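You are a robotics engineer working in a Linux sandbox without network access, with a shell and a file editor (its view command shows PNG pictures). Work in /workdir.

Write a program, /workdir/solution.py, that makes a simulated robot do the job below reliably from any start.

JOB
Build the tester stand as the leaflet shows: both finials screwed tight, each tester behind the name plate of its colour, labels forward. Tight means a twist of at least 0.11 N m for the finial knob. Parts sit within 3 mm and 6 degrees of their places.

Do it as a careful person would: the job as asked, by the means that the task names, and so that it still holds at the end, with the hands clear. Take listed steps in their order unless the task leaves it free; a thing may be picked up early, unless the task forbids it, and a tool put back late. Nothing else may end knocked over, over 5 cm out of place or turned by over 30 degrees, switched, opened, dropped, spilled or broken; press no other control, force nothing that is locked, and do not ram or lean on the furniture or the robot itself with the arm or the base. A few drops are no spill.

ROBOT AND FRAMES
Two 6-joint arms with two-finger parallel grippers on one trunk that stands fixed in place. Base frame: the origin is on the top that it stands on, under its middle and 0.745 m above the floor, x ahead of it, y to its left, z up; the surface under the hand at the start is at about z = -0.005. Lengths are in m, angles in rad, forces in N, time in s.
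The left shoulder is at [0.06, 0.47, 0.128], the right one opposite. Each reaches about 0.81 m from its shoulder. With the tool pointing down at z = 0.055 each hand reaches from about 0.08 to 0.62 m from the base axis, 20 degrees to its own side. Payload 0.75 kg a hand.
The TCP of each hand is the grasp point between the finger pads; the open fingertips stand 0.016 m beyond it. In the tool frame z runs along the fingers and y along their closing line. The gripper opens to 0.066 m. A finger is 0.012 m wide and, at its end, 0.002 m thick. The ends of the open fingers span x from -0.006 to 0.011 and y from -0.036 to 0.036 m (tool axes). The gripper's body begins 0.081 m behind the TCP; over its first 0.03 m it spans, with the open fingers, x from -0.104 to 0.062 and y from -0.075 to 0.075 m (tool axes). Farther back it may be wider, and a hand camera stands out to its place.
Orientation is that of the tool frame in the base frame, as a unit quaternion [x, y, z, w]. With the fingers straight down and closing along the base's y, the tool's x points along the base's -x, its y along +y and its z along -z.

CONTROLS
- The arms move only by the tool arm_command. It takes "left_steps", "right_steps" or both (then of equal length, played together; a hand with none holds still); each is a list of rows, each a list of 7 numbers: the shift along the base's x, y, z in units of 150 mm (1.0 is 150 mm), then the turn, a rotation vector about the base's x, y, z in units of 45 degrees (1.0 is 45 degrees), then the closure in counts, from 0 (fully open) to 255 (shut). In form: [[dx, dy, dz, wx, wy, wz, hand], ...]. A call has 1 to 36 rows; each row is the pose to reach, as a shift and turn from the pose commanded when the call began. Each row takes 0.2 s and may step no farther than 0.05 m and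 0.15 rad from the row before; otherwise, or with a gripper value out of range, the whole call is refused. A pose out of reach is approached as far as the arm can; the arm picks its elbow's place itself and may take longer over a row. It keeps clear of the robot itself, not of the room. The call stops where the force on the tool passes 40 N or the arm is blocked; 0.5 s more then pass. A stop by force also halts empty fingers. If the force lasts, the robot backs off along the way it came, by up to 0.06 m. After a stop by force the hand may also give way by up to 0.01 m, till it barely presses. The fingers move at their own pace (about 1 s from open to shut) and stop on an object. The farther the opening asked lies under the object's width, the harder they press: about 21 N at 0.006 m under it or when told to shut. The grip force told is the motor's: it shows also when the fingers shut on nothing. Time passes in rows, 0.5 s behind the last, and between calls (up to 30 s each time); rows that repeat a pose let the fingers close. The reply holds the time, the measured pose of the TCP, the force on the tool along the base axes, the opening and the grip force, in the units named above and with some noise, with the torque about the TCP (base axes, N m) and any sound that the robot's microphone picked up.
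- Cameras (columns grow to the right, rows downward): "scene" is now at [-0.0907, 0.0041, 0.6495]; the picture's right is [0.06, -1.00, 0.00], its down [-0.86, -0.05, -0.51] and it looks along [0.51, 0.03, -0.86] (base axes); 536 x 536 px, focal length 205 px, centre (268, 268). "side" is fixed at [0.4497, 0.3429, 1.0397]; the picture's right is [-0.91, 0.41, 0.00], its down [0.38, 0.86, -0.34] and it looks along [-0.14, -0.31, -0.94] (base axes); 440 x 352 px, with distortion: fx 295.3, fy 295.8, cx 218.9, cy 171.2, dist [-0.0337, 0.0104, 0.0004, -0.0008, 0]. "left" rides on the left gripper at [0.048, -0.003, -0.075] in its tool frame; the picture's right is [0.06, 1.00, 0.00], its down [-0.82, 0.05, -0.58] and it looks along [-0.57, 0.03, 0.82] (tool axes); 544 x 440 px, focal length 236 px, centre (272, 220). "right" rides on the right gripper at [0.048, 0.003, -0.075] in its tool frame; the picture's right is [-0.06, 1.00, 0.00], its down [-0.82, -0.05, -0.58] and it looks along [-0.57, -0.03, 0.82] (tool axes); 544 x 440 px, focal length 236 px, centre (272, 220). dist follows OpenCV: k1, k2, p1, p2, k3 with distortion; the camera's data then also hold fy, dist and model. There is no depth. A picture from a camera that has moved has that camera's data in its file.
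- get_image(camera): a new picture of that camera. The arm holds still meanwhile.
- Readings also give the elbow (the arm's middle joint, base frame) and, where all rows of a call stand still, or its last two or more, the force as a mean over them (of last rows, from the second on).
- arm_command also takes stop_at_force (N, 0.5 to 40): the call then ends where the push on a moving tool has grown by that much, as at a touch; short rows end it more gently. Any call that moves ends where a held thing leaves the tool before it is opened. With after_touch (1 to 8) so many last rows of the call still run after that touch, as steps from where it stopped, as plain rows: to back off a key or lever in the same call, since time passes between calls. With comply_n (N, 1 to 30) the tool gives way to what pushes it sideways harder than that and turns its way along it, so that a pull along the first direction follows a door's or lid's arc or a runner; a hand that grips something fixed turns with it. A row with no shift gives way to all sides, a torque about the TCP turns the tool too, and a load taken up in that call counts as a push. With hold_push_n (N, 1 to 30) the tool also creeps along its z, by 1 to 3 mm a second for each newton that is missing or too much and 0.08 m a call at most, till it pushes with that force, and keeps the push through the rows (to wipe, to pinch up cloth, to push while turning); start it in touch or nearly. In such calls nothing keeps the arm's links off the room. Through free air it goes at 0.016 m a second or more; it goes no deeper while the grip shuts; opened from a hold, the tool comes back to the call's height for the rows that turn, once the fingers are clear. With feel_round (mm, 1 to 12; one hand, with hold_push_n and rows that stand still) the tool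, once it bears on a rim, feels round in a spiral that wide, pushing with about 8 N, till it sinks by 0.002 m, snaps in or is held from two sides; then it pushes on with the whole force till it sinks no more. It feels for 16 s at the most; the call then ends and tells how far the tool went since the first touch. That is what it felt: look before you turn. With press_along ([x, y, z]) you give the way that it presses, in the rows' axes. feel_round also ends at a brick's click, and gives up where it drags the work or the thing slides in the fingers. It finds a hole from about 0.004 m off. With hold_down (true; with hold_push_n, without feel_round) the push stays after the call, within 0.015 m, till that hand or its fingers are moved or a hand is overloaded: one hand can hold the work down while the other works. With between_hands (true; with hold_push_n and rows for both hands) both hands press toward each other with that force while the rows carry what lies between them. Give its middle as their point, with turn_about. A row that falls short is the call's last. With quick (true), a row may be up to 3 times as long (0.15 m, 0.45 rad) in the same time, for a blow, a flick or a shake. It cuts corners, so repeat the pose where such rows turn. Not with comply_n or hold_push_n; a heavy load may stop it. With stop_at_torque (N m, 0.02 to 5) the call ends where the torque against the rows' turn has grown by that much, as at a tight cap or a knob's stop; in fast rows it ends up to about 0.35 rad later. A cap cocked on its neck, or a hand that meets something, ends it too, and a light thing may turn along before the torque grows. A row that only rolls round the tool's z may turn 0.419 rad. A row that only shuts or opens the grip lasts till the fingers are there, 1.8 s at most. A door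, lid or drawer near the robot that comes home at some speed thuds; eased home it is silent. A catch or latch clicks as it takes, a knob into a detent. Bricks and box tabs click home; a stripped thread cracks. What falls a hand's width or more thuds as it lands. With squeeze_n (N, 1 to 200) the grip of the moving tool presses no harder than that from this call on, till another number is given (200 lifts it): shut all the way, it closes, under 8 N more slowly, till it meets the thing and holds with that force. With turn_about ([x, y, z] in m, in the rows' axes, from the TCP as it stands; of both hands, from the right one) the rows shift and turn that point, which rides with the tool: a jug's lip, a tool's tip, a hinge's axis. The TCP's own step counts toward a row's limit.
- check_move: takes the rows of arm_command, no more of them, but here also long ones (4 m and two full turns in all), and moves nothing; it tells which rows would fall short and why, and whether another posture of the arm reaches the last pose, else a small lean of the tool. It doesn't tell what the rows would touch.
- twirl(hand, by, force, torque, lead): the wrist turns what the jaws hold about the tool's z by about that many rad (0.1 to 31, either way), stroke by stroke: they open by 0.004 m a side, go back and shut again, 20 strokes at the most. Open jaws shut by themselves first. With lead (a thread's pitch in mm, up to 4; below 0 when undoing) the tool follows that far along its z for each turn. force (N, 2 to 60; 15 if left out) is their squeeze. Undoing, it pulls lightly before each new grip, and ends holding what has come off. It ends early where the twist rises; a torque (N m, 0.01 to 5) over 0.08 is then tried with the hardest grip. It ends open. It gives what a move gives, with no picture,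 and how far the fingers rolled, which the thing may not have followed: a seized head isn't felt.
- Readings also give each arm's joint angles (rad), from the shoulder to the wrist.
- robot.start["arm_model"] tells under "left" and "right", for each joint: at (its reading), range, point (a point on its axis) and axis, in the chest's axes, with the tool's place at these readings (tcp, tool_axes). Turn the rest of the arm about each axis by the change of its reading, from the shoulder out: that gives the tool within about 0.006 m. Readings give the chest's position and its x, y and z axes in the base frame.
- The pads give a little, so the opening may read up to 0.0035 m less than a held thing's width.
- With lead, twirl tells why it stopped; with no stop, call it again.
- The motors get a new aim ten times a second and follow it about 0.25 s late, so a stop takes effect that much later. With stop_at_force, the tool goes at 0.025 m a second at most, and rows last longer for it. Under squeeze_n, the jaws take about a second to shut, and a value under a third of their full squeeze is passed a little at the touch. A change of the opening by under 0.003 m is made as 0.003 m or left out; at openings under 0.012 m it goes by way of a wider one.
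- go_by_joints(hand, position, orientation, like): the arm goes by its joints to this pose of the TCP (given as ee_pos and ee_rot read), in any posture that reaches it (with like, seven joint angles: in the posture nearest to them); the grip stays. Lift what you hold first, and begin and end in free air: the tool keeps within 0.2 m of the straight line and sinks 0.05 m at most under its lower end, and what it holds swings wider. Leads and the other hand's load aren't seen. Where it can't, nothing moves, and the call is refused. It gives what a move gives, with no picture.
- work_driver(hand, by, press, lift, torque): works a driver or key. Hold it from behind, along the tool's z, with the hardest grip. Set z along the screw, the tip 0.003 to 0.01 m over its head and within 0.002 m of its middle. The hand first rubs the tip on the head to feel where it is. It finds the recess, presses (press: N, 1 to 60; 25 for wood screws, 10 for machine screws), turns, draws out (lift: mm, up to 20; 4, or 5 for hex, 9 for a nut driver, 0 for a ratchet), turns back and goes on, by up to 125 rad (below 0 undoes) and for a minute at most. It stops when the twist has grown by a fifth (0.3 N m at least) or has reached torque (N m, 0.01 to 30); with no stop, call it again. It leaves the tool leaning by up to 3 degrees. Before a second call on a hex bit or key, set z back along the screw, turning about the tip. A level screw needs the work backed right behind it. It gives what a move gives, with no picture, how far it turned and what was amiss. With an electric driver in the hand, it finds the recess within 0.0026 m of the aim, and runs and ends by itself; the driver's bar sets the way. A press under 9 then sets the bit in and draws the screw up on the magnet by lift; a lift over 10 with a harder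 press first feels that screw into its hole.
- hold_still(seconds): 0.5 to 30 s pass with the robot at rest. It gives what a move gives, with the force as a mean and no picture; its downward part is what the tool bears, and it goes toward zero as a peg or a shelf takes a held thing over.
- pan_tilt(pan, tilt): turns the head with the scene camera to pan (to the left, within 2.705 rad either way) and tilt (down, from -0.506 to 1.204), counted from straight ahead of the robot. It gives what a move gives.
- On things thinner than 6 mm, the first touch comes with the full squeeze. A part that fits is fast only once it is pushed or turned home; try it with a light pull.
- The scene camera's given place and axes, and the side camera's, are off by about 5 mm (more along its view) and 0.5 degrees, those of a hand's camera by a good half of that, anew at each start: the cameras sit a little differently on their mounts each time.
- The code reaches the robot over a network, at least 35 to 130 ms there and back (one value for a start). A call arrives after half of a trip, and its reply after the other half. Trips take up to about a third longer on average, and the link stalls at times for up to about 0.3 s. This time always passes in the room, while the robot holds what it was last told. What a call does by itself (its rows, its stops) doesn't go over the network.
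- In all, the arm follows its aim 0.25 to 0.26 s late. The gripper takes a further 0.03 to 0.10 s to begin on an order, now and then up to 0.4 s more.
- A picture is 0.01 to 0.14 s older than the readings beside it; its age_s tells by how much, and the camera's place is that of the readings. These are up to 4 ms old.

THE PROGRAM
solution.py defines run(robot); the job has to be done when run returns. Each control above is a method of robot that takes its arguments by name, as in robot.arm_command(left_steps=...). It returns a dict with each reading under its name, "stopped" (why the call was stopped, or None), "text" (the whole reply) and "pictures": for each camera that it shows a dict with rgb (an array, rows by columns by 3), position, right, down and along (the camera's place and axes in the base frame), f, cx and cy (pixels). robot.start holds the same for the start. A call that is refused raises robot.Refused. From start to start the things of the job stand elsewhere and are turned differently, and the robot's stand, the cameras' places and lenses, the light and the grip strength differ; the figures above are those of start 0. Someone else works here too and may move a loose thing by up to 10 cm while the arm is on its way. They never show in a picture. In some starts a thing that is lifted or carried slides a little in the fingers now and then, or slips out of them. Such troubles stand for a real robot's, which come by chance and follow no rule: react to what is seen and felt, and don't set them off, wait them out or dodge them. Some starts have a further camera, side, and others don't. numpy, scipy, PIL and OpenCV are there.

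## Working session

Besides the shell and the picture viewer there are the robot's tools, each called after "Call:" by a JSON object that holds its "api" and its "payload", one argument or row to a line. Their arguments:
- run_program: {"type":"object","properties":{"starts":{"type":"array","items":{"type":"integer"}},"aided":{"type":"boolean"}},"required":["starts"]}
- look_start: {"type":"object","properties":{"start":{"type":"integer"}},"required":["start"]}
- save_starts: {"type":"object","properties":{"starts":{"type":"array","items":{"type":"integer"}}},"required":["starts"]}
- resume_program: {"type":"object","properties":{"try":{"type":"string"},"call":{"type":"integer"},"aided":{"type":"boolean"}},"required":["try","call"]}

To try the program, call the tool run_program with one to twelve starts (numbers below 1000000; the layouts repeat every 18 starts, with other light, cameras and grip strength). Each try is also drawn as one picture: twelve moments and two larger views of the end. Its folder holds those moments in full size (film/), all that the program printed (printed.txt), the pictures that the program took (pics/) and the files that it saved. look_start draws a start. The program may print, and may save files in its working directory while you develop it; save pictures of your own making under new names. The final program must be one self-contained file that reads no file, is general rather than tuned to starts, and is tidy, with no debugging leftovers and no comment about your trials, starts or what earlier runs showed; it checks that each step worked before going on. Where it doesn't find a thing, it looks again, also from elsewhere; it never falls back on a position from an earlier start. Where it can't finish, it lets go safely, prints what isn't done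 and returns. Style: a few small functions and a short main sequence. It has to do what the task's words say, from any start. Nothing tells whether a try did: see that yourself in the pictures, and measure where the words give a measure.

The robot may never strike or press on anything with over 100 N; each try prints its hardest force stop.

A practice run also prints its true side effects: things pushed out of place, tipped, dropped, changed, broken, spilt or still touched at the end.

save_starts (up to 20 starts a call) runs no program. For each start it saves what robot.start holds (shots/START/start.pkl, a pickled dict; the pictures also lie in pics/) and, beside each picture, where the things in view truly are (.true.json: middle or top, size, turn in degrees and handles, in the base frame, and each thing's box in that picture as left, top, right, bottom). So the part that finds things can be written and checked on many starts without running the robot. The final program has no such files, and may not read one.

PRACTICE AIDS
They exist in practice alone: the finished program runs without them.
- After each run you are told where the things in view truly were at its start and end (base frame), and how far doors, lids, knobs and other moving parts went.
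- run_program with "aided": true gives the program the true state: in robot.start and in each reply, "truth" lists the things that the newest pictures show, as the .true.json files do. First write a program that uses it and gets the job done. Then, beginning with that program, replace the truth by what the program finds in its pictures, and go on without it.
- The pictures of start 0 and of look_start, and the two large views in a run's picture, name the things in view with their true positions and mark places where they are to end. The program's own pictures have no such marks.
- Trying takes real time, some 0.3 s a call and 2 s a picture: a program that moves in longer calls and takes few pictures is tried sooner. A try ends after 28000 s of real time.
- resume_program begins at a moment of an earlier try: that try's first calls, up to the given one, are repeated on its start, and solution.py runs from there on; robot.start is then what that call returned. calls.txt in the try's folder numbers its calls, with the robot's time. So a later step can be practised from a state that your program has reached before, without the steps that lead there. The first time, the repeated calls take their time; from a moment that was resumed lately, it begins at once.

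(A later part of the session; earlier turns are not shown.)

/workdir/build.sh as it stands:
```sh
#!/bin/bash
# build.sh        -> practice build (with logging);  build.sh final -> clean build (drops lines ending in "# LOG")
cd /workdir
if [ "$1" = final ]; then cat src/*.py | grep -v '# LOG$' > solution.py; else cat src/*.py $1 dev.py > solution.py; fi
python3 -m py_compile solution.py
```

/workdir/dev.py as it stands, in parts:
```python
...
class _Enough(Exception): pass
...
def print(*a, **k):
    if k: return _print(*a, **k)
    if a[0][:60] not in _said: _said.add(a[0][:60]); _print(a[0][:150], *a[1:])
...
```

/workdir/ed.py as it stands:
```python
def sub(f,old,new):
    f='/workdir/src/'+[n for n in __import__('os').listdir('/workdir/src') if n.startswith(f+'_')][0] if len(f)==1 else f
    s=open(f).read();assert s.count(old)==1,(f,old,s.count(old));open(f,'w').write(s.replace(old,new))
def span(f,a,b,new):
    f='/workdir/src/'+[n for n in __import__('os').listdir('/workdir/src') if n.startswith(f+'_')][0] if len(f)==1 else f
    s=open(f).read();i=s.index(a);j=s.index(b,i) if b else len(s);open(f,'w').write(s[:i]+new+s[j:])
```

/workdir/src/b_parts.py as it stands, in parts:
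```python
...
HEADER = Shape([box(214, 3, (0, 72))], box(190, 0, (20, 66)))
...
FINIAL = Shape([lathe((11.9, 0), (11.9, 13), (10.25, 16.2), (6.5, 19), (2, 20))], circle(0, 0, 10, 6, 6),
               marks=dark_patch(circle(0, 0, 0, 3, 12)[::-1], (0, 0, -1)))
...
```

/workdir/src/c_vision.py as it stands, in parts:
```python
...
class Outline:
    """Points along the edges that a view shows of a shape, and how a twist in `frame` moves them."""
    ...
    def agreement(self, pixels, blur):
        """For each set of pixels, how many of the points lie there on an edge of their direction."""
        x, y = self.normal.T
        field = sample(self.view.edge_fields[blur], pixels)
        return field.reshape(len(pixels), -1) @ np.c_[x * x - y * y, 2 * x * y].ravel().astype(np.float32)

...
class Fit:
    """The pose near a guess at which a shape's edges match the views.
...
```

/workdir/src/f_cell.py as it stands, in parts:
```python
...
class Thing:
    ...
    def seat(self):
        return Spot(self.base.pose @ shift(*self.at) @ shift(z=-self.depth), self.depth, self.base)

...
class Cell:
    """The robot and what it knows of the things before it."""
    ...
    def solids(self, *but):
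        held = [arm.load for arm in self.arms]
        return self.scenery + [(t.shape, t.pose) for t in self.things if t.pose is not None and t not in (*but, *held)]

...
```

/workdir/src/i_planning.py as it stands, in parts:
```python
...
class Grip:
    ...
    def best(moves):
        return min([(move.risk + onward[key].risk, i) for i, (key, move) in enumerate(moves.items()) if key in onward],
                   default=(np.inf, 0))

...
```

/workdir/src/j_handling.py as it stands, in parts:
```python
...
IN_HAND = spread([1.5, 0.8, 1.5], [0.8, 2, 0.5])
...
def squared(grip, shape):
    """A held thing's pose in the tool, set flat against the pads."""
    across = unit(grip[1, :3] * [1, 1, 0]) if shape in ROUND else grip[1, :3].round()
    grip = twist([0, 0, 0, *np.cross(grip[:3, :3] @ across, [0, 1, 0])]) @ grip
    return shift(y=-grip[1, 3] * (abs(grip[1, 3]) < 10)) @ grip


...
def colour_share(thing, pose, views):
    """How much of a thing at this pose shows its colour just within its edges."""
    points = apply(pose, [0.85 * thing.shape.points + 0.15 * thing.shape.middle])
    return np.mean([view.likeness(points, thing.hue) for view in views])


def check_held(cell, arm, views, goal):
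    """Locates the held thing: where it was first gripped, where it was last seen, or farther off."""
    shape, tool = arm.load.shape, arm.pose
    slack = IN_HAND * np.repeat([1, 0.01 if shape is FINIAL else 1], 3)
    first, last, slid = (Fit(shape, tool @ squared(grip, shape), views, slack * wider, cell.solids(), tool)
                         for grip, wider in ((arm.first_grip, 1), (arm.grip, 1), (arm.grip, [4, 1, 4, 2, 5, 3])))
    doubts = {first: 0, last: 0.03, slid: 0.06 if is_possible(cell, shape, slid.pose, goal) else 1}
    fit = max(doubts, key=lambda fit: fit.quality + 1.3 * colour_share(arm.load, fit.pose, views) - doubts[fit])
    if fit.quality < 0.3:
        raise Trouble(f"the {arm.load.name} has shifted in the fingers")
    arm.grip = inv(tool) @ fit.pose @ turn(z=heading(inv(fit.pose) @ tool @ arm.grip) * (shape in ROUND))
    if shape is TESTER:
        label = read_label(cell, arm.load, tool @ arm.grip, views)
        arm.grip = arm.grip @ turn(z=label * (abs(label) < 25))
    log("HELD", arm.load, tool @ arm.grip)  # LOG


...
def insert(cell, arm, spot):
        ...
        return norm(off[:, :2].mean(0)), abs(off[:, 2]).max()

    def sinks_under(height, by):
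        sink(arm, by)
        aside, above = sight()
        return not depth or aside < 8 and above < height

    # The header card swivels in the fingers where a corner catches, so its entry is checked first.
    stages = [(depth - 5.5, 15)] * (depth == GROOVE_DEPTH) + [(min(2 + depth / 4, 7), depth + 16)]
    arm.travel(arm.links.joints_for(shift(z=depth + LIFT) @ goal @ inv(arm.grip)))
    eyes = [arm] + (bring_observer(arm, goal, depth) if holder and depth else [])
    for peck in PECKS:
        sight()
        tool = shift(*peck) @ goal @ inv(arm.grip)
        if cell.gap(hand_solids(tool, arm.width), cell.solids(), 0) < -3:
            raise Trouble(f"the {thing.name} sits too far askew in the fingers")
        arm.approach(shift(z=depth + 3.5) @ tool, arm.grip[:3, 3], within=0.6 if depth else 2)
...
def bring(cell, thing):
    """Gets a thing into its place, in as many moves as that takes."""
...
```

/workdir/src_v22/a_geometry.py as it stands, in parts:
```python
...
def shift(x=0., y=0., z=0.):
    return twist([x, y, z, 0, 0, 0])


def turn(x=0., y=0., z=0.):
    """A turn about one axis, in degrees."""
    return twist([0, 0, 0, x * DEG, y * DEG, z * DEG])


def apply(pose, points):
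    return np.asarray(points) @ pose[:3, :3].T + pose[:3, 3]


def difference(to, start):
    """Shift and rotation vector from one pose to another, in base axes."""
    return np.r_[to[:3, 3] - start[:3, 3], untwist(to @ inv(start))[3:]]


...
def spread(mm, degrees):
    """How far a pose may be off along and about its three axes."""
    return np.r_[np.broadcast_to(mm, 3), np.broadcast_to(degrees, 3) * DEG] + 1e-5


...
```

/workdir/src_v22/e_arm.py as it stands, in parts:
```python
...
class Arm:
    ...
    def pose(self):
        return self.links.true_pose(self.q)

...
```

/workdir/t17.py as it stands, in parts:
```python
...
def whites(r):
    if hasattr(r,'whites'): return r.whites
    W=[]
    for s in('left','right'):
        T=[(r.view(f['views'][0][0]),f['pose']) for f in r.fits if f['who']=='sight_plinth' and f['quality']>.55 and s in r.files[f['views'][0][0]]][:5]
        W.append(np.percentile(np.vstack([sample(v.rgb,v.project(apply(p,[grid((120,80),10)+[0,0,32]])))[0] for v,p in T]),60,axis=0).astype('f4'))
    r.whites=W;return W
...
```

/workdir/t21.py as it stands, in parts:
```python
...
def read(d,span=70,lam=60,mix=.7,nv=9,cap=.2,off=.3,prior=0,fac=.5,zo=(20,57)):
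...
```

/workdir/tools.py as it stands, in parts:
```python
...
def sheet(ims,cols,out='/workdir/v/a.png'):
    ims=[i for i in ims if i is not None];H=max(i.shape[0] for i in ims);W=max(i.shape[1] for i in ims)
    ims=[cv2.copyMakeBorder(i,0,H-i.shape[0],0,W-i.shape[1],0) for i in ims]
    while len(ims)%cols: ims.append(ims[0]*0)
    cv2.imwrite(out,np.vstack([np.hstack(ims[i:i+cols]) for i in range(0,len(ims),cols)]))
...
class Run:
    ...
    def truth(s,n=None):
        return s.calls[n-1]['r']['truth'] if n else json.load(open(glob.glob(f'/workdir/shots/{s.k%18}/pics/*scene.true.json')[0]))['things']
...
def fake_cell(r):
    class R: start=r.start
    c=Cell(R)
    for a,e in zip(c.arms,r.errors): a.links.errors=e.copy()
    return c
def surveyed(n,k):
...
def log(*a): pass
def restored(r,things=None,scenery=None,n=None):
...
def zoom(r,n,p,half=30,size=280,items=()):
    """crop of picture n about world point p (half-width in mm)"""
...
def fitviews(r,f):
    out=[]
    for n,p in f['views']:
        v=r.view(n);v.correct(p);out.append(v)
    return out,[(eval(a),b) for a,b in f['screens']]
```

```bash
cd /workdir && sed -i 's/stages = \[(depth - 5.5, 15)\]/stages = [(depth - 5, 20)]/' src/j_handling.py && cat > x_hdr.py <<'EOF'

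PECKS = [(4,0),(0,4),(-4,0),(0,-4)] + PECKS
_as = assemble
def assemble(cell):
    bring(cell, cell.header); raise _Enough()
EOF
./build.sh && python3 resume.py 24 48 271 x_hdr.py
```

```text
state at 271 header card
```

Call:
{"api": "resume_program", "payload": {
  "try": "024_start48",
  "call": 271,
  "aided": true
}}

```text
start 48: the program ran to its end; ended at 1843 s after 674 calls; force stops 1, the hardest at 41 N; side effects: none; picture: runs/025_start48/film.png
truly, at the start (base frame, m): display plinth middle [0.284, -0.019, 0.009], turned 20.0 degrees; riser middle [0.321, 0.294, 0.025], turned -78.0 degrees; display post middle [0.436, -0.226, 0.095], turned -86.0 degrees; display post middle [0.447, -0.376, 0.095], turned -86.0 degrees; header card middle [0.392, 0.309, 0.033], turned -78.0 degrees; name plate middle [0.264, 0.208, 0.011], turned -78.0 degrees; tester middle [0.305, -0.352, 0.051], turned -51.0 degrees; name plate middle [0.193, 0.225, 0.011], turned -78.0 degrees; tester middle [0.378, -0.214, 0.051], turned 156.0 degrees; name plate middle [0.233, 0.348, 0.011], turned -78.0 degrees; tester middle [0.372, -0.382, 0.051], turned -76.0 degrees; name plate middle [0.176, 0.303, 0.011], turned -78.0 degrees; tester middle [0.367, -0.307, 0.051], turned -116.0 degrees; name plate middle [0.248, 0.278, 0.011], turned -78.0 degrees; tester middle [0.299, -0.272, 0.051], turned -101.0 degrees; blotter cup middle [0.325, -0.487, 0.007], turned -176.0 degrees
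truly, at the end (base frame, m): display plinth middle [0.22, -0.019, 0.009], turned 62.0 degrees; riser middle [0.198, -0.007, 0.036], turned 62.0 degrees; display post middle [0.106, -0.085, 0.097], turned 62.0 degrees; display post middle [0.21, 0.112, 0.097], turned -118.0 degrees; header card middle [0.443, 0.175, 0.005], turned -97.0 degrees; name plate middle [0.264, 0.207, 0.011], turned -78.0 degrees; tester middle [0.305, -0.352, 0.051], turned -51.0 degrees; name plate middle [0.194, 0.224, 0.011], turned -78.0 degrees; tester middle [0.378, -0.214, 0.051], turned 156.0 degrees; name plate middle [0.234, 0.347, 0.011], turned -78.0 degrees; tester middle [0.372, -0.382, 0.051], turned -76.0 degrees; name plate middle [0.178, 0.303, 0.011], turned -78.0 degrees; tester middle [0.367, -0.307, 0.051], turned -116.0 degrees; name plate middle [0.249, 0.277, 0.011], turned -78.0 degrees; tester middle [0.299, -0.272, 0.051], turned -101.0 degrees; blotter cup middle [0.325, -0.487, 0.007], turned -176.0 degrees
Trouble: the left arm did not get there (stopped in row 5 (left hand): the force on the tool passed its limit at 41 N (the readings are from after the
Trouble: no hand can bring the header card to its place.
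DEV SKIPS header card
DEV SKIPS finial of the left post
DEV SKIPS finial of the right post
Giving up. Not done: purple plate, blue plate, green plate, pink plate, amber plate, blue tester, blotter cup, purple tester, amber tester, pink tester, green tester
```

```bash
cd /workdir && grep -v "fit \|colour\|label" runs/025_start48/log.txt | head -50 | sed 's/  */ /g' | cut -c1-140
```

```text
[0] SURVEY missing [] finials [(array([ 245., -316., 9.]), np.float64(1.0)), (array([90., 82., -6.]), np.float64(1.0))]
[0] plan header card 40 40 0.06
[0] move left ((0, 0, 62), 0, 3, 0) 0.03 0.06 [158.03 11.65 116.13] 1.0
[3] SEEN header card | header card [370.4 2.1 24. ] tilt 0 err [ 0.7 1.2 -0.2] yaw err 1.0
[10] at grip [ 0.92 -0.29 1.23 -0.15 0.13 -0.06]
[11] gripped header card 2.0 [ 0.81 0.63 0.69 -0.04 0.07 0.52]
[17] HELD header card | header card [ -3. 67.5 242. ] tilt 0 err [ 0.7 1.4 -0.4] yaw err 0.1
[17] sight header card aside 3.2 above 99.8 [ 0.64 -3.14 99.64 -0.09 0.05 0.06]
[25] hover [-0.92 -0.94 75.72 -0.55 0.63 0.14]
[26] sink 5 [-0.9 -0.1 -0.9] [1.9, -10.6, 6.1]
[27] sink 10 [-1.3 0.3 -2.5] [0.6, -2.5, 4.0]
[28] sink 15 [-1.2 -0.6 -2.4] [-0.1, -5.9, 15.7]
[31] HELD header card | header card [ -0.8 67.5 216. ] tilt 1 err [-0.3 0.3 -0.9] yaw err 0.3
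[31] sight header card aside 3.7 above 73.3 [ 2.36 -2.82 73.08 -0.41 -0.51 0.04]
[34] HELD header card | header card [ -0.8 67.5 245. ] tilt 1 err [-0.4 1.1 -0.4] yaw err 0.1
[34] sight header card aside 3.6 above 104.0 [ 1.53 -3.21 102.64 -0.95 -0.22 -0.02]
[40] hover [ 0.26 0.18 76.31 -0.42 -0.15 -0.12]
[41] sink 5 [ 0.3 -0.1 -4.8] [1.7, -10.2, 7.0]
[42] sink 10 [ 0.1 -1.6 -10.7] [0.3, -2.2, 4.8]
[43] sink 15 [ -0.9 -1.4 -15. ] [0.6, -10.3, 5.6]
[44] sink 20 [ -1.3 -1.3 -19.4] [0.6, -11.0, 6.3]
[47] HELD header card | header card [ 4.4 72.6 201. ] tilt 12 err [-4.5 0.4 -8.4] yaw err -0.1
[47] sight header card aside 1.9 above 52.8 [-1.85 -0.47 50.65 0.39 -1.67 -0.06]
[48] sink 5 [-0.3 -0.7 -4.4] [0.9, -10.1, 5.9]
[49] sink 10 [-1.2 -0.5 -9.4] [0.5, -9.9, 5.3]
[50] sink 15 [ -1.4 -0.7 -14.5] [-0.6, -3.0, 5.2]
[51] sink 20 [ -0.6 -0.5 -19.8] [-0.1, -2.7, 6.9]
[52] sink 25 [ -0.4 -0.5 -26.6] [-0.1, -3.3, 5.3]
[53] sink 30 [ -0.6 -0.5 -31.5] [-0.3, -3.6, 4.6]
[54] sink 35 [ -0.3 -1.2 -35.3] [-0.2, -2.6, 4.4]
[55] sink 40 [ -0.7 -0.7 -42.1] [-0.5, -1.1, 3.6]
[56] sink 45 [ -0.6 -0. -47.4] [-1.7, 0.5, 2.3]
[57] sink 50 [ -0.6 -0.2 -51.3] [-1.1, -3.0, 4.9]
[58] sink 55 [ -0.7 0.3 -56.4] [0.2, -2.6, 4.4]
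[59] sink 60 [ -0.9 1.1 -62.2] [-0.6, -0.1, 2.3]
[60] sink 65 [ -0.7 0.7 -65.1] [-0.6, -1.4, 4.5]
[61] sink 70 [ -0.6 -0.1 -71.3] [-1.7, -0.9, 4.5]
[62] sink 75 [ -0.7 0.9 -77.7] [-0.9, -2.7, 4.4]
[63] sink 80 [ -0.7 0.8 -80.8] [-0.4, -2.3, 4.6]
[64] sink 85 [ -0.6 0.8 -85.9] [-0.3, -3.0, 4.4]
[65] sink 90 [ 0. 0.8 -87.6] [0.2, -3.4, 11.8]
[68] HELD header card | header card [ 10.7 73.6 120. ] tilt 50 err [-11.4 0.3 -13.2] yaw err -0.6
[68] sight header card aside 5.4 above -28.5 [ -5.38 -0.01 -35.15 -3.35 1.31 1.83]
[71] HELD header card | header card [ 10.3 72.3 260. ] tilt 50 err [-11. 1. -14.3] yaw err -0.4
[71] sight header card aside 3.1 above 109.5 [ -3.02 -0.59 103.71 -3.17 0.57 1.04]
[77] hover [-0.43 0.38 77.13 0.1 -0.37 0.27]
[78] sink 5 [ 0.1 -0.7 -5.2] [1.9, -11.1, 4.1]
[79] sink 10 [ 0.1 -0.9 -9.9] [2.6, -11.7, 4.2]
[80] sink 15 [ -0. -0.4 -15. ] [1.5, -11.3, 3.1]
[81] sink 20 [ 0.2 0.1 -20.7] [1.0, -8.6, 1.2]
```

```bash
cd /workdir && cat > t44.py <<'EOF'
from tools import *
r=Run(25,48);ims=[]
for n in (47,):
    F=[f for f in r.fits if f['n']==n and f['shape']=='HEADER']
    for f in F: print(f['quality'],f['count'],difference(f['pose'],f['guess'])/spread(1,1))
    ims+=[zoom(r,v,apply(F[0]['pose'],(0,0,20)),170,520,[(HEADER,f['pose']) for f in F]) for v,_ in F[0]['views']]
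    print(apply(inv(F[0]['pose']),F[0]['views'][-1][1][:3,3]))
sheet(ims,2)
EOF
python3 t44.py
```

```text
0.4281279 410 [ 0.96  3.03 -1.53  3.4  -2.    0.17]
0.41212824 421 [ 0.92  2.91 -2.21  1.82 -1.    0.24]
0.45505717 328 [-10.73 -18.91  -9.22 -18.1   11.06   0.07]
[-177.97 -246.17  102.22]
```

View /workdir/v/a.png

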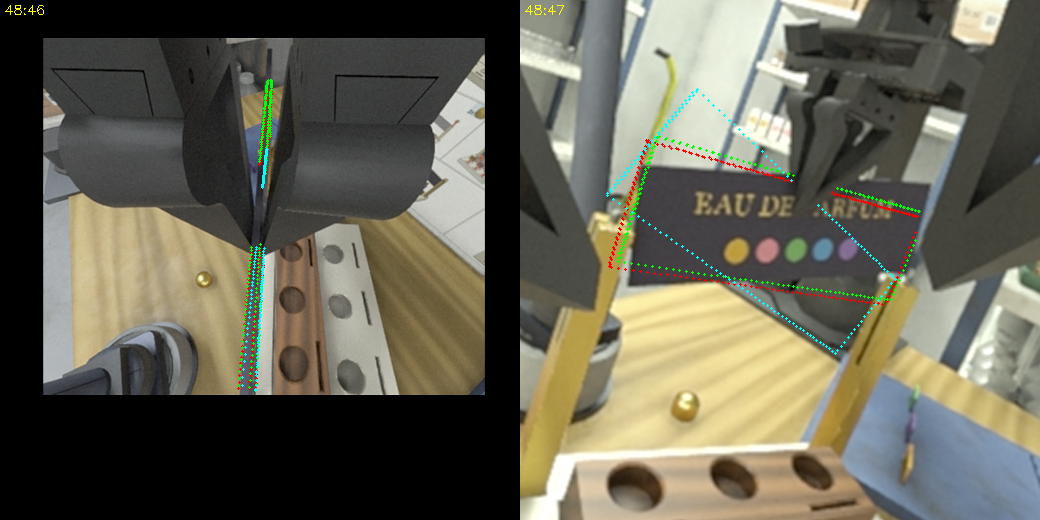

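```bash
cd /workdir && cat > /tmp/e2.py <<'EOF'
from ed import *
span('j','def check_held(','    doubts = {first','''def swivelled(cell, arm, views):
    """The held thing's pose in the tool after that swivel between the pads which the views bear out best."""
    def evidence(grip):
        outlines = [Outline(view, arm.load.shape, tool @ grip, screens=cell.solids()) for view in views]
        edges = [outline.agreement(outline.pixels[None], 1.5)[0] / (len(outline.pixels) + 10) for outline in outlines
                 if len(outline.pixels)]
        return sum(edges) / len(views) + colour_share(arm.load, tool @ grip, views)

    tool = arm.pose
    return max((shift(z=4) @ turn(y=angle) @ shift(z=-4) @ arm.grip for angle in range(-54, 55, 2)), key=evidence)


def check_held(cell, arm, views, goal):
    """Locates the held thing: where it was first gripped, where it was last seen, or farther off."""
    shape, tool = arm.load.shape, arm.pose
    slack = IN_HAND * np.repeat([1, 0.01 if shape is FINIAL else 1], 3)
    farther = (swivelled(cell, arm, views), [3, 1, 3, 1, 1, 1]) if shape is HEADER else (arm.grip, [4, 1, 4, 2, 5, 3])
    first, last, slid = (Fit(shape, tool @ squared(grip, shape), views, slack * wider, cell.solids(), tool)
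                         for grip, wider in ((arm.first_grip, 1), (arm.grip, 1), farther))
''')
EOF
PYTHONPATH=/workdir python3 /tmp/e2.py; cat > t44.py <<'EOF'
from tools import *
import time
ims=[]
for k,s,n in ((25,48,17),(25,48,47),(25,48,68),(24,48,310),(24,33,369),(24,36,0),(24,40,0),(23,21,0)):
    r=Run(k,s);c=restored(r)
    if not n: n=[f['n'] for f in r.fits if f['shape']=='HEADER' and f['who']=='<genexpr>'][-1]
    F=[f for f in r.fits if f['n']==n and f['shape']=='HEADER'];V,S=fitviews(r,F[0])
    for v in V: v.arm=c.arms[v.side=='right'];v.arm.white=r.whites[v.side=='right']
    class A: load=c.header;pose=F[0]['frame'];first_grip=inv(pose)@F[0]['guess'];grip=inv(pose)@F[1]['guess']
    c.solids=lambda *a:S
    t=time.time();check_held(c,A,V,c.header.seat.pose);p=A.pose@A.grip
    print(s,n,round(time.time()-t,1),difference(p,F[0]['guess'])/spread(1,1),[t['tilt'] for t in r.truth(n) if 'header' in t['name']])
    ims+=[zoom(r,V[-1].n,apply(F[0]['pose'],(0,0,20)),170,300,[(HEADER,p)])]
sheet(ims,4)
EOF
python3 t44.py
```

```text
Traceback (most recent call last):
  File "/workdir/t44.py", line 5, in <module>
    r=Run(k,s);c=restored(r)
                 ~~~~~~~~^^^
  File "/workdir/tools.py", line 91, in restored
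    c=fake_cell(r);c.readings=dict([k for k in r.calls[:n] if 'left_ee_pos' in k['r']][-1]['r'])
  File "/workdir/tools.py", line 63, in fake_cell
    c=Cell(R)
  File "<string>", line 698, in __init__
  File "<string>", line 478, in __init__
KeyError: 'right'
```

View /workdir/v/a.png

```text
The path /workdir/v/a.png does not exist. Please provide a valid path.
```

```bash
cd /workdir && python3 - <<'EOF'
s=open('tools.py').read()
s=s.replace("""    class R: start=r.start
    c=Cell(R)
    for a,e in zip(c.arms,r.errors): a.links.errors=e.copy()
""","""    p=dict(position=[0,0,0],right=[1,0,0],down=[0,1,0],along=[0,0,1])
    class R: start=dict(r.start,pictures=dict(left=p,right=p))
    c=Cell(R)
    for a,e,m in zip(c.arms,r.errors,r.mounts): a.links.errors=e.copy();a.mount=m
    for a,w in zip(c.arms,getattr(r,'whites',())): a.white=w
""")
open('tools.py','w').write(s)
EOF
python3 t44.py
```

```text
48 17 0.3 [ 0.44  2.01  4.22 -0.01  0.25 -0.02] [0]
48 47 0.3 [ 6.13 13.21  6.74 12.89 -6.76  0.36] [12]
48 68 0.3 [ 2.2   6.54 -0.47  6.97 -2.31  0.61] [50]
48 310 0.3 [ 15.09  30.46  22.49  39.82 -20.89   0.15] [46]
33 369 0.3 [ 15.37 -26.4   17.26 -36.48 -20.03   0.79] [42]
36 308 0.3 [ 0.69  1.6   1.65  1.41 -0.7   0.34] [1]
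40 349 0.3 [-0.05  0.35  3.21  0.29  0.05 -0.17] [1]
21 256 0.3 [ 0.21 -0.21  1.95 -0.57 -0.33  0.11] [0]
```

View /workdir/v/a.png

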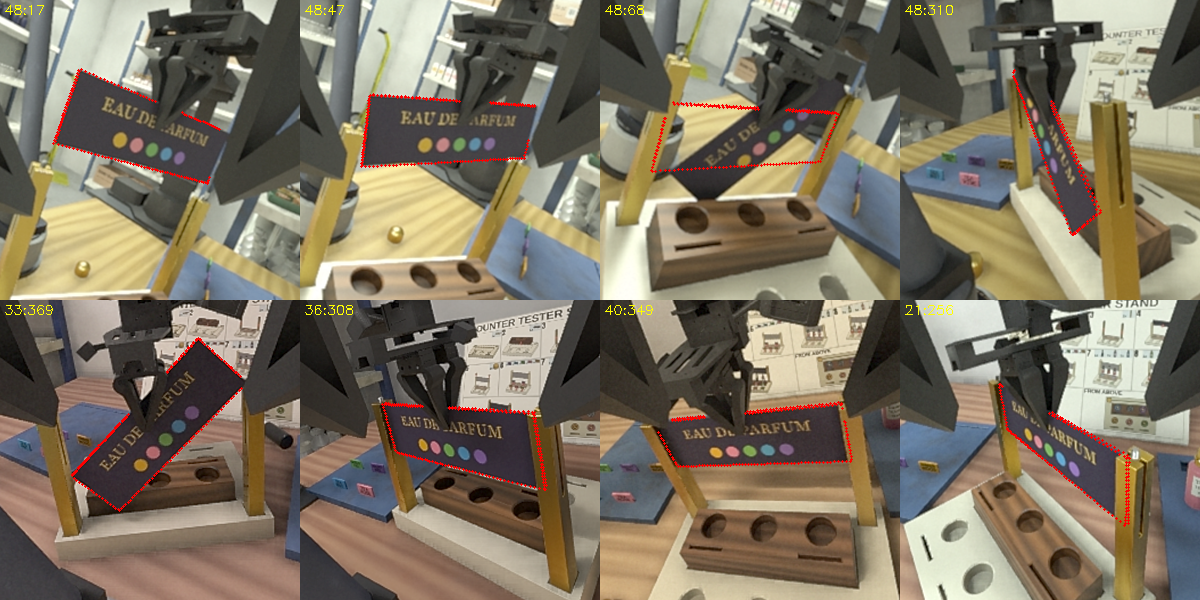

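```bash
cd /workdir && sed -i 's/slid: 0.06 if is_possible(cell, shape, slid.pose, goal) else 1}/slid: 0.06 if shape is HEADER or is_possible(cell, shape, slid.pose, goal) else 1}/' src/j_handling.py && cat > x_hdr.py <<'EOF'

PECKS = [(0,4),(-4,0),(0,-3.5),(2.5,2.5)] + PECKS
def assemble(cell):
    try: bring(cell, cell.header)
    finally: raise _Enough()
EOF
./build.sh && python3 resume.py 24 48 271 x_hdr.py
```

```text
state at 271 header card
```

Call:
{"api": "resume_program", "payload": {
  "try": "024_start48",
  "call": 271,
  "aided": true
}}

```text
start 48: the program ran to its end; ended at 759 s after 133 calls; force stops 0; side effects: none; picture: runs/026_start48/film.png
truly, at the start (base frame, m): display plinth middle [0.284, -0.019, 0.009], turned 20.0 degrees; riser middle [0.321, 0.294, 0.025], turned -78.0 degrees; display post middle [0.436, -0.226, 0.095], turned -86.0 degrees; display post middle [0.447, -0.376, 0.095], turned -86.0 degrees; header card middle [0.392, 0.309, 0.033], turned -78.0 degrees; name plate middle [0.264, 0.208, 0.011], turned -78.0 degrees; tester middle [0.305, -0.352, 0.051], turned -51.0 degrees; name plate middle [0.193, 0.225, 0.011], turned -78.0 degrees; tester middle [0.378, -0.214, 0.051], turned 156.0 degrees; name plate middle [0.233, 0.348, 0.011], turned -78.0 degrees; tester middle [0.372, -0.382, 0.051], turned -76.0 degrees; name plate middle [0.176, 0.303, 0.011], turned -78.0 degrees; tester middle [0.367, -0.307, 0.051], turned -116.0 degrees; name plate middle [0.248, 0.278, 0.011], turned -78.0 degrees; tester middle [0.299, -0.272, 0.051], turned -101.0 degrees; blotter cup middle [0.325, -0.487, 0.007], turned -176.0 degrees
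truly, at the end (base frame, m): display plinth middle [0.22, -0.019, 0.009], turned 62.0 degrees; riser middle [0.198, -0.007, 0.036], turned 62.0 degrees; display post middle [0.106, -0.085, 0.097], turned 62.0 degrees; display post middle [0.211, 0.112, 0.097], turned -118.0 degrees; header card middle [0.158, 0.014, 0.15], turned 62.0 degrees; name plate middle [0.264, 0.208, 0.011], turned -78.0 degrees; tester middle [0.305, -0.352, 0.051], turned -51.0 degrees; name plate middle [0.193, 0.225, 0.011], turned -78.0 degrees; tester middle [0.378, -0.214, 0.051], turned 156.0 degrees; name plate middle [0.233, 0.348, 0.011], turned -78.0 degrees; tester middle [0.372, -0.382, 0.051], turned -76.0 degrees; name plate middle [0.176, 0.303, 0.011], turned -78.0 degrees; tester middle [0.367, -0.307, 0.051], turned -116.0 degrees; name plate middle [0.248, 0.278, 0.011], turned -78.0 degrees; tester middle [0.299, -0.272, 0.051], turned -101.0 degrees; blotter cup middle [0.325, -0.487, 0.007], turned -176.0 degrees
CRASH _Enough()
```

```bash
cd /workdir && grep -v "fit \|colour\|label\|  sink" runs/026_start48/log.txt | head -50 | sed 's/  */ /g; s/header card//g' | cut -c1-140
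```

```text
[0] SURVEY missing [] finials [(array([ 245., -316., 9.]), np.float64(1.0)), (array([90., 82., -6.]), np.float64(1.0))]
[0] plan  40 40 0.06
[0] move left ((0, 0, 62), 0, 3, 0) 0.03 0.06 [158.03 11.65 116.13] 1.0
[4] SEEN  |  [370.4 2.1 24. ] tilt 0 err [ 0.8 1. -0.2] yaw err 1.0
[9] at grip [ 0.24 0.58 1.26 0.13 -0. 0.2 ]
[10] gripped  1.8 [ 0.47 0.31 1.26 -0.01 -0.19 0.2 ]
[16] HELD  |  [ -1.2 66.2 243. ] tilt 0 err [ 1. 1.6 -0. ] yaw err 0.2
[16] sight  aside 4.6 above 101.1 [ 2.88 -3.59 100.98 0.12 0.11 0.32]
[22] hover [ 0.3 0.24 73.19 0.28 0.41 0.16]
[29] HELD  |  [ 4.9 71.7 200. ] tilt 12 err [0.7 1. 0.5] yaw err 0.2
[29] sight  aside 11.2 above 81.9 [ 4.04 10.43 59.28 10.75 -5.74 0.77]
[32] HELD  |  [ 4.5 70.3 264. ] tilt 12 err [0.5 0.9 0.3] yaw err 0.7
[32] sight  aside 10.4 above 145.5 [ 5.77 8.68 123.07 10.68 -5.62 -0.14]
[37] hover [-0.21 0.01 77.6 -0.8 -0.21 -0.29]
[43] HELD  |  [ -1.4 75.1 216. ] tilt 1 err [ 0. 1. -0.6] yaw err -0.4
[43] sight  aside 4.8 above 73.5 [-4.83 0.45 73.44 -0.62 -1.09 -0.86]
[46] HELD  |  [ -2.8 75.5 242. ] tilt 1 err [ 0.5 0.7 -0. ] yaw err 0.2
[46] sight  aside 5.6 above 100.0 [-5.44 -1.15 99.96 -0.66 -1.2 -1.2 ]
[51] hover [ 0.48 0.33 76.84 0.09 -0.06 -0.1 ]
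[58] HELD  |  [ -4.8 66.5 202. ] tilt 8 err [ 0.1 0.1 -0.4] yaw err 0.5
[58] sight  aside 11.0 above 74.9 [ -0.33 -10.98 59.95 -7.28 3.42 0. ]
[61] HELD  |  [ -6.2 66.9 257. ] tilt 8 err [1. 0.7 0.4] yaw err -0.5
[61] sight  aside 11.7 above 131.6 [ -2.09 -11.46 115.83 -7.77 3.44 0.2 ]
[67] hover [ 0.05 -0.33 76.72 -0.82 -0.25 0.21]
[74] HELD  |  [ 3.1 70.8 201. ] tilt 11 err [0.6 0.8 0.4] yaw err 0.2
[74] sight  aside 9.5 above 81.5 [ 4.41 8.46 60.09 9.92 -5.87 -0.12]
[77] HELD  |  [ 2.7 69.4 259. ] tilt 12 err [ 0.8 0.7 -0.5] yaw err 0.4
[77] sight  aside 9.5 above 139.5 [ 5.51 7.8 117.28 10.5 -5.79 0.08]
[86] hover [-1.2 1.79 74.96 0.27 0.37 0.06]
[93] HELD  |  [ 2.2 72.5 201. ] tilt 8 err [0.8 0.7 0.2] yaw err 0.6
[93] sight  aside 7.7 above 75.9 [ 0.18 7.67 59.66 7.99 -3.53 0.35]
[96] HELD  |  [ 3.6 72.1 258. ] tilt 8 err [0.9 1.3 0.4] yaw err -0.2
[96] sight  aside 9.0 above 132.6 [ 1.23 8.91 116.78 7.88 -3.19 0.37]
[103] hover [-0.48 -0.24 77.16 -0.31 -0.29 -0.18]
[110] HELD  |  [ 1.8 71.2 199. ] tilt 0 err [ 0.5 0.9 -0.7] yaw err 0.4
[110] sight  aside 3.4 above 56.7 [ 0.84 3.27 56.29 0.15 -0.21 0.05]
[126] HELD  |  [ 0. 70.2 141. ] tilt 0 err [1.3 0.5 0.5] yaw err 0.5
[126] sight  aside 3.2 above -0.4 [ 1.43 2.88 -0.49 -0.09 -0.11 0.18]
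[131] SEEN  |  [ 0. 70.2 141. ] tilt 0 err [-1.8 0.8 0.5] yaw err 0.0
[131] Traceback (most recent call last):
 File "solution.py", line 1769, in run
 try: _run(_Robot(robot))
 ~~~~^^^^^^^^^^^^^^^
 File "solution.py", line 1686, in run
 assemble(cell)
 ~~~~~~~~^^^^^^
 File "solution.py", line 1795, in assemble
 finally: raise _Enough()
 ^^^^^^^^^^^^^^^
<run_path>._Enough
```

```bash
cd /workdir && grep -i "finial\|TROUBLE\|SURVEY\|pulled\|DROP\|\] move" runs/024_start37/log.txt | grep -v "fit " | awk -F'[][]' '$2<520' | awk '!/colour/ || $(NF-0)!="" {print}' | grep -v "score 0.[012]\|score -" | sed 's/  */ /g; s/finial of the /F /' | cut -c1-130 | awk '{k=$1$2$3; if ($0 ~ /colour/) {c[k]++; if (c[k]>4) next} print}' | head -80
```

```text
[53] F left post colour 0.93 q 0.66 score 0.77 6 [ 173.47 -264.51 12.03] -1.0
[53] F left post colour 0.85 q 0.58 score 0.58 3 [ 200.06 -451.53 6.92] 1.0
[53] F left post colour 0.93 q 0.66 score 0.78 6 [ 173.43 -264.55 11.97] -1.0
[53] F left post colour 0.93 q 0.64 score 0.64 6 [ 173.46 -264.48 -1.82] 1.0
[53] F right post colour 0.86 q 0.58 score 0.58 3 [ 200.04 -451.53 6.87] 1.0
[53] F right post colour 0.86 q 0.59 score 0.59 3 [ 199.91 -451.62 6.66] 1.0
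[53] F right post colour 0.86 q 0.59 score 0.59 3 [ 199.87 -451.53 6.67] 1.0
[53] F right post colour 0.90 q 0.53 score 0.39 3 [ 200.12 -450.88 22.47] -1.0
[58] F left post colour 0.94 q 0.72 score 0.92 2 [ 174.11 -263.95 12.88] -1.0
[58] F left post colour 0.95 q 0.64 score 0.64 2 [ 174.14 -263.32 -2.34] 1.0
[58] F left post colour 0.94 q 0.72 score 0.92 2 [ 174.11 -263.95 12.94] -1.0
[58] F left post colour 0.87 q 0.50 score 0.38 2 [ 181.39 -266.84 5.85] 0.0
[58] INSPECTED F left post True
[58] SURVEY missing [] finials [(array([ 174., -264., 13.]), np.float64(-1.0)), (array([ 200., -452., 7.]), np.float64(1.0))]
[58] move right ((0, -12.5, 28), -10, 18, 180) 0.03 0.05 [154.2 -79.8 -7.68] 1.0
[85] plan F left post 5 14 inf
[85] move right ((0, 0, 8), 140, 24, 0) 0.08 0.75 [ 67.07 152.93 4.22] 0.0
[87] TROUBLE the F left post is not where it should be ['assemble', 'set_ready', 'carry_out', 'grasp', 'check_resting']
[127] F right post colour 0.88 q 0.62 score 0.62 3 [ 200.08 -451.61 7.32] 1.0
[127] F right post colour 0.88 q 0.61 score 0.61 3 [ 200.1 -451.58 7.24] 1.0
[127] F right post colour 0.94 q 0.53 score 0.41 3 [ 199.67 -450.15 23.41] -1.0
[127] F right post colour 0.91 q 0.58 score 0.46 3 [ 201.02 -458.35 15.1 ] 0.0
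[127] STOCK lost ['F left post']
[127] F left post colour 0.87 q 0.50 score 0.50 5 [ 121.31 -271.14 -7.1 ] 1.0
[127] F left post colour 0.82 q 0.56 score 0.56 6 [ 120.8 -271.08 -6.16] 1.0
[127] F left post colour 0.82 q 0.52 score 0.52 6 [ 121.16 -271.08 -7.31] 1.0
[127] F left post colour 0.81 q 0.48 score 0.33 6 [ 119.51 -270.68 11.1 ] -1.0
[127] plan F left post 9 14 0.14
[127] move right ((0, 0, 13), -25, 24, 0) 0.06 0.14 [ 60. 160. -7.68] 1.0
[129] F left post colour 0.76 q 0.54 score 0.54 1 [ 117.93 -269.64 -5.95] 1.0
[129] F left post colour 0.84 q 0.52 score 0.52 1 [ 118.23 -268.95 -7.59] 1.0
[129] F left post colour 0.89 q 0.51 score 0.39 1 [ 119.18 -277.08 4.07] 0.0
[129] F left post colour 0.87 q 0.45 score 0.33 1 [ 121.39 -276.67 4.02] 0.0
[136] gripped F left post 19.2 [ 0.92 0.2 0.12 0.22 -0.47 0.35]
[148] down F left post aside 5.5 above 4.3 [-0.09 5.47 3.89 1.95 0.5 -0.19]
[152] F left post colour 0.68 q 0.45 score 0.45 1 [ 58.83 164.39 -7.55] 1.0
[152] F left post colour 0.60 q 0.41 score 0.41 1 [ 60.84 164.56 -7.49] 1.0
[152] F left post colour 0.61 q 0.42 score 0.30 1 [ 61.39 156.33 4.29] 0.0
[152] F left post colour 0.60 q 0.48 score 0.36 1 [ 70.69 165.41 4.13] -0.01
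[152] plan F right post 7 8 1.4
[152] move right ((0, 0, 13), 25, 24, 0) 1.23 1.4 [ 130. -280. -7.68] 1.0
[155] F right post colour 0.76 q 0.58 score 0.58 1 [ 200.99 -450.7 7.09] 1.0
[155] F right post colour 0.76 q 0.58 score 0.58 1 [ 200.53 -450.18 6.29] 1.0
[155] F right post colour 0.91 q 0.48 score 0.33 1 [ 203.33 -452.35 25.04] -1.0
[155] F right post colour 0.91 q 0.42 score 0.30 1 [ 204.8 -442.48 17.62] 0.01
[161] gripped F right post 23.8 [-0.19 0.25 0.99 0.03 -0.17 0.29]
[174] down F right post aside 0.3 above 1.0 [ 0.3 0.05 0.88 -0.35 -0.56 0. ]
[178] F right post colour 0.91 q 0.66 score 0.66 1 [ 129.88 -280.7 -7.65] 1.0
[178] F right post colour 0.82 q 0.65 score 0.65 1 [ 129.83 -280.76 -7.59] 1.0
[178] F right post colour 0.88 q 0.53 score 0.40 1 [ 128.36 -277.66 11.1 ] -1.0
[178] F right post colour 0.88 q 0.56 score 0.44 1 [ 128.74 -285.46 3.07] -0.0
[178] move left ((0, 0, 37), 0, 56, 180) 0.04 0.12 [177.02 -78.31 18.18] 1.0
[216] move right ((0, 0, 150), 15, 22, 0) 0.03 0.05 [218.2 35.39 -0.81] 1.0
[260] move right ((0, 0, 150), 15, 22, 0) 0.03 0.05 [ 226.17 -188.97 -1.18] 1.0
[273] DROPPING right post transfer [ 418.42 -467.56 25.65]
[274] TROUBLE dropped right post ['carry_out', 'transfer', 'slide', 'follow', '_command']
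[319] F left post colour 0.83 q 0.43 score 0.43 4 [ 59.04 166.82 -5.97] 1.0
[319] F left post colour 0.86 q 0.44 score 0.44 4 [ 58.83 166.8 -6.01] 1.0
[319] F left post colour 0.86 q 0.39 score 0.30 4 [ 62.38 172.43 2.14] 0.0
[319] F left post colour 0.85 q 0.44 score 0.32 4 [ 51.24 160.28 5.03] 0.01
[319] F right post colour 0.79 q 0.72 score 0.72 4 [ 129.73 -280.73 -6.11] 1.0
[319] F right post colour 0.76 q 0.72 score 0.72 4 [ 129.67 -280.73 -6.04] 1.0
[319] F right post colour 0.92 q 0.60 score 0.46 4 [ 129.74 -280.53 7.75] -1.0
[319] F right post colour 0.74 q 0.54 score 0.42 4 [ 129.55 -288.45 0.49] -0.0
[319] move right ((0, 0, 150), 15, 22, 0) 0.03 0.05 [ 226.2 -188.59 -0.88] 1.0
[389] move left ((0, 0, 62), 30, 3, 0) 0.05 0.1 [222.48 -76.53 114.44] 1.0
[431] plan F left post 16 2 0.11
[431] move left ((0, 0, 13), 0, 24, 0) 0.04 0.11 [219.47 36.24 189.67] 1.0
[434] F left post colour 0.91 q 0.50 score 0.50 1 [ 56.89 162.7 -6.67] 1.0
[434] F left post colour 0.89 q 0.54 score 0.54 1 [ 56.69 161.96 -8.28] 1.0
[434] F left post colour 0.81 q 0.45 score 0.30 1 [ 59.67 165.8 12.8 ] -1.0
[434] F left post colour 0.66 q 0.56 score 0.44 1 [ 58.4 154.88 3.92] -0.0
[442] gripped F left post 26.2 [-0.08 1.46 -1.15 0.39 -0.12 -0.08]
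[460] pulled [ 0.2 -5.9 6.5] [0.29 0.21 0.47] [-1.1, 7.2, -4.0]
[462] pulled [-1.1 5.4 6. ] [ 0.65 -0.85 0. ] [2.2, -10.2, 2.9]
[478] pulled [-0.3 -6.2 8.4] [ 0.54 -0.46 2.46] [-2.5, 8.5, -4.3]
[480] pulled [ 2.8 3.6 -0. ] [-0.19 -1.24 2.97] [3.3, -9.2, 2.2]
[498] pulled [-2. -4.1 5.6] [ 1.46 -0.03 -0.36] [-2.9, 9.6, -4.4]
[500] pulled [ 1. 7.3 -0. ] [ 1. 1. -0.48] [-0.3, -2.1, -0.9]
[515] pulled [ 2.3 -7.8 5.6] [-1.14 0.19 -0.45] [-1.6, 6.0, -3.5]
```

```bash
cd /workdir && cat > t45.py <<'EOF'
from tools import *
r=Run(24,37);ims=[]
N=sorted(r.files)
def at(a,b,p,half=32,k=4):
    z=[zoom(r,n,p,half,200) for n in N if a<=n<=b and 'scene' not in r.files[n]]
    return [i for i in z if i is not None][-k:]
ims+=at(54,58,(174,-264,0),k=2)+at(59,87,(150,-264,0),90,k=8)+at(105,129,(120,-270,0),k=5)+at(136,152,(60,162,0),40,k=2)+at(290,305,(58,165,0),k=2)+at(432,434,(58,165,0))
sheet(ims,5)
EOF
python3 t45.py
```

```text
(no output)
```

View /workdir/v/a.png

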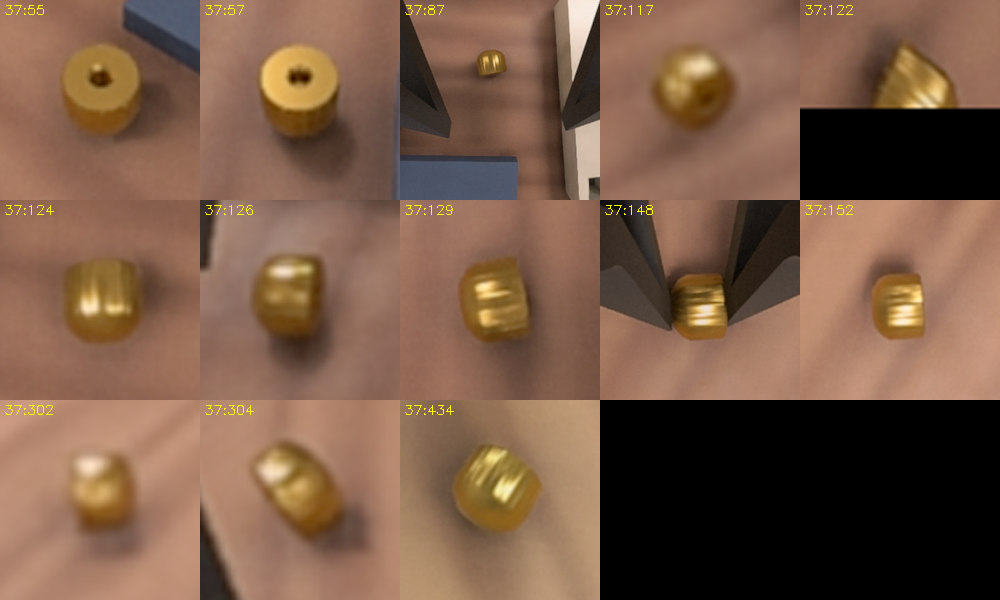

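```bash
cd /workdir && cat > t45.py <<'EOF'
from tools import *
r=Run(24,37);ims=[]
for n in (129,152,434,127):
    F=[f for f in r.fits if f['n']==n and f['shape']=='FINIAL' and abs(f['pose'][2,2])<.5]
    print(n,[round(float(f['quality']),2) for f in F][-18:])
    f=max(F,key=lambda f:f['quality']);g=max([f for f in r.fits if f['n']==n and f['shape']=='FINIAL' and f['pose'][2,2]>.5],key=lambda f:f['quality'])
    for v,_ in f['views'][:2]: ims+=[zoom(r,v,apply(f['pose'],FINIAL.middle),22,240,[(FINIAL,h['pose'])]) for h in(f,g)]
sheet(ims,4)
EOF
python3 t45.py
```

```text
129 [0.51, 0.45, 0.38, 0.35, 0.61, 0.66, 0.58, 0.33, 0.33, 0.43, 0.45, 0.36, 0.33, 0.43, 0.45, 0.44, 0.34, 0.48]
152 [0.36, 0.42, 0.36, 0.3, 0.32, 0.38, 0.48, 0.38, 0.34, 0.36, 0.37, 0.37, 0.3, 0.32, 0.56, 0.66, 0.58, 0.29]
434 [0.56, 0.59, 0.54, 0.43, 0.3, 0.34, 0.36, 0.36, 0.28, 0.31, 0.41, 0.39, 0.34, 0.39, 0.58, 0.64, 0.58, 0.44]
127 [0.47, 0.54, 0.49, 0.4, 0.65, 0.64, 0.61, 0.4, 0.36, 0.4, 0.48, 0.45, 0.37, 0.54, 0.53, 0.52, 0.35, 0.45]
```

View /workdir/v/a.png

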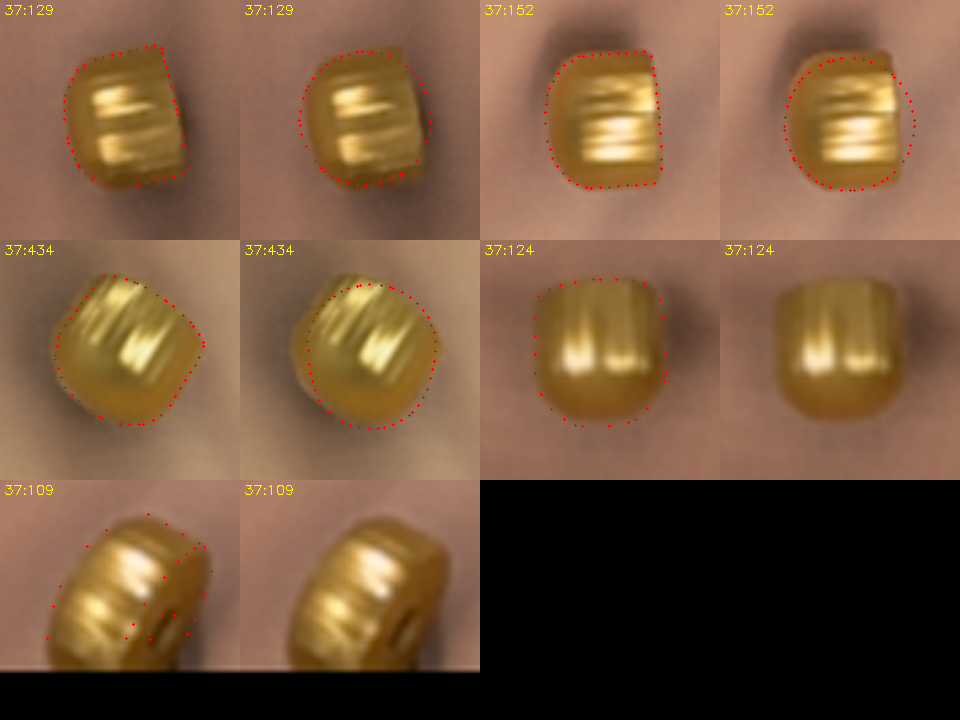

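```bash
cd /workdir && cat > t46.py <<'EOF'
from tools import *
from itertools import groupby
for d in sorted(glob.glob('runs/02[234]*')):
    if not os.path.exists(d+'/log.pkl'): continue
    r=Run(int(d[5:8]),d.split('start')[1]);G=[]
    for f in r.fits:
        if f['shape']=='FINIAL' and f['who']=='confirm':
            m=apply(f['guess'],FINIAL.middle)[:2]
            if G and G[-1][0]==f['n'] and norm(G[-1][1]-m)<4: G[-1][2].append(f)
            else: G.append((f['n'],m,[f]))
    o=[]
    for n,m,F in G:
        if len(F)<18 or n>900: continue
        u,l,h=[max([f['quality'] for f in F if round(f['pose'][2,2])==k]) for k in(1,0,-1)]
        o.append('%d%s%+d'%(n,'.' if len(F[0]['views'])<3 else ':',round(100*(l-u)))+('H' if h>u else ''))
    print(r.k,r.k%18,'|',*o)
EOF
python3 t46.py
```

```text
19 1 | 54:-10H 54:+1 516:-15
20 2 | 54:-10 54:-1 624:+7
22 4 | 53:-14 53.+0 120:-6 676:+14
23 5 | 54:-10 54:-12
24 6 | 53:-10 53:-11
26 8 | 55:-13 55:+3
28 10 | 56:-9H 56.-5
30 12 | 53:-10 53.+0 170.+0 215.+0 256:-8
18 0 | 55:-7 55:-6 62.-15 84.-20 276.-4 401.-9
21 3 | 53:-19 53:-12 80.-16 106.-20 264.-9 392.-5
25 7 | 52:-9 52:-13 85.-14 109.-18 265.-12 429:-7 456.-9 522:-10 524.-9
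27 9 | 55:-11 55:-11 81.-16 104.-16 279.-9 405.-3
29 11 | 53:-16 53:-10 84.-16 108.-21 110.-10 132.-8 348.-7 478.-8
31 13 | 53:-14 53:-12 81.-18 103.-20 255.-12 388.-10
32 14 | 52:-17 52:-13 91.-14 115.-18 118.-17 137.-21 353.-11 474.-7
34 16 | 54:-11 54:-10 84.-14 108.-21 110.-6 133.-11 175:-10 175:-20 349.-8 476.-13
35 17 | 53:-13 53:-7 79.-16 131:-5 131:-10 133.-17 158.-21 332.-9 457.-10
33 15 | 55:-8 55:-13H 66.-8H 92.-3H 114.+17 119.+14 141.-10 294:-10 294:-10 378.-11 505.-13
36 0 | 55:-10 55:-8 62.-16 84.-20 192:-10 192:-12 317.-6 443.-12
37 1 | 53:-9H 53:-3 58.-5H 87.+7H 127:-4 127:+10 129.+12 152.+22 155.-9 178.-5 319:+0 319:-16 434.+10 638:+7 638:-9 641.+10 775:+7 775:-12 778.+13
38 2 | 52:-7 52:+11 79.-17 103.-18 158:-11 158:+7 321:-11 321:+2 401.-7 529.+25 531.+11 554.+7 557.+21 577.-11 579.-9
40 4 | 54:-13 54:-8 88.-15 112.-18 218:-10 218:-7 357.-11 486.-9
42 6 | 52:-11 52:-14 171:-13 171:-16 337.-5 459.-5
45 9 | 53:-12 53:-12 79.-16 101.-19 143:-16 143:-13 270:-18 270:-12 355.-11 482.+1
48 12 | 53:-13 53:-8 82.-12 105.-15 232:-17 232:-10 319.-9 450.-18
```

```bash
cd /workdir && cat runs/02[34]*/log.txt | grep gripped | sed 's/ of the [a-z]* post//' | awk '{n=$3; w=$4; if (w !~ /^[0-9]/) {n=$4; w=$5}; print n, int(w+0.5)}' | sort -k1,1 -k2n | uniq -c | awk '{a[$2]=a[$2]" "$3"x"$1} END {for (k in a) print k, a[k]}'; cat > t46.py <<'EOF'
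from tools import *
S={}
for d in sorted(glob.glob('runs/02[34]*')):
    if not os.path.exists(d+'/log.pkl'): continue
    r=Run(int(d[5:8]),d.split('start')[1])
    for f,g in zip(r.fits,r.fits[1:]):
        if f['who']==g['who']=='confirm' and f['shape']==g['shape']!='FINIAL' and f['n']==g['n']:
            sh=eval(f['shape'])
            if norm(apply(f['pose'],sh.middle)-apply(g['guess'],sh.middle))<.01 and norm(difference(f['pose'],g['guess'])[3:])>3:
                S.setdefault((f['shape'],len(f['views'])==1),[]).append(round(100*(g['quality']-f['quality'])))
for k in sorted(S): print(k,len(S[k]),sorted(S[k])[-14:])
EOF
python3 t46.py
```

```text
finial  19x1 23x4 24x57 26x3
tester  18x53 28x7 29x52
plate  0x9 2x1 39x118 42x3
plinth  19x3 20x8 21x4
card  2x17
riser  21x1 22x1 55x9 56x7
cup  28x19 29x7
post  18x3 21x18 22x22
('RISER', False) 1 [-26]
```

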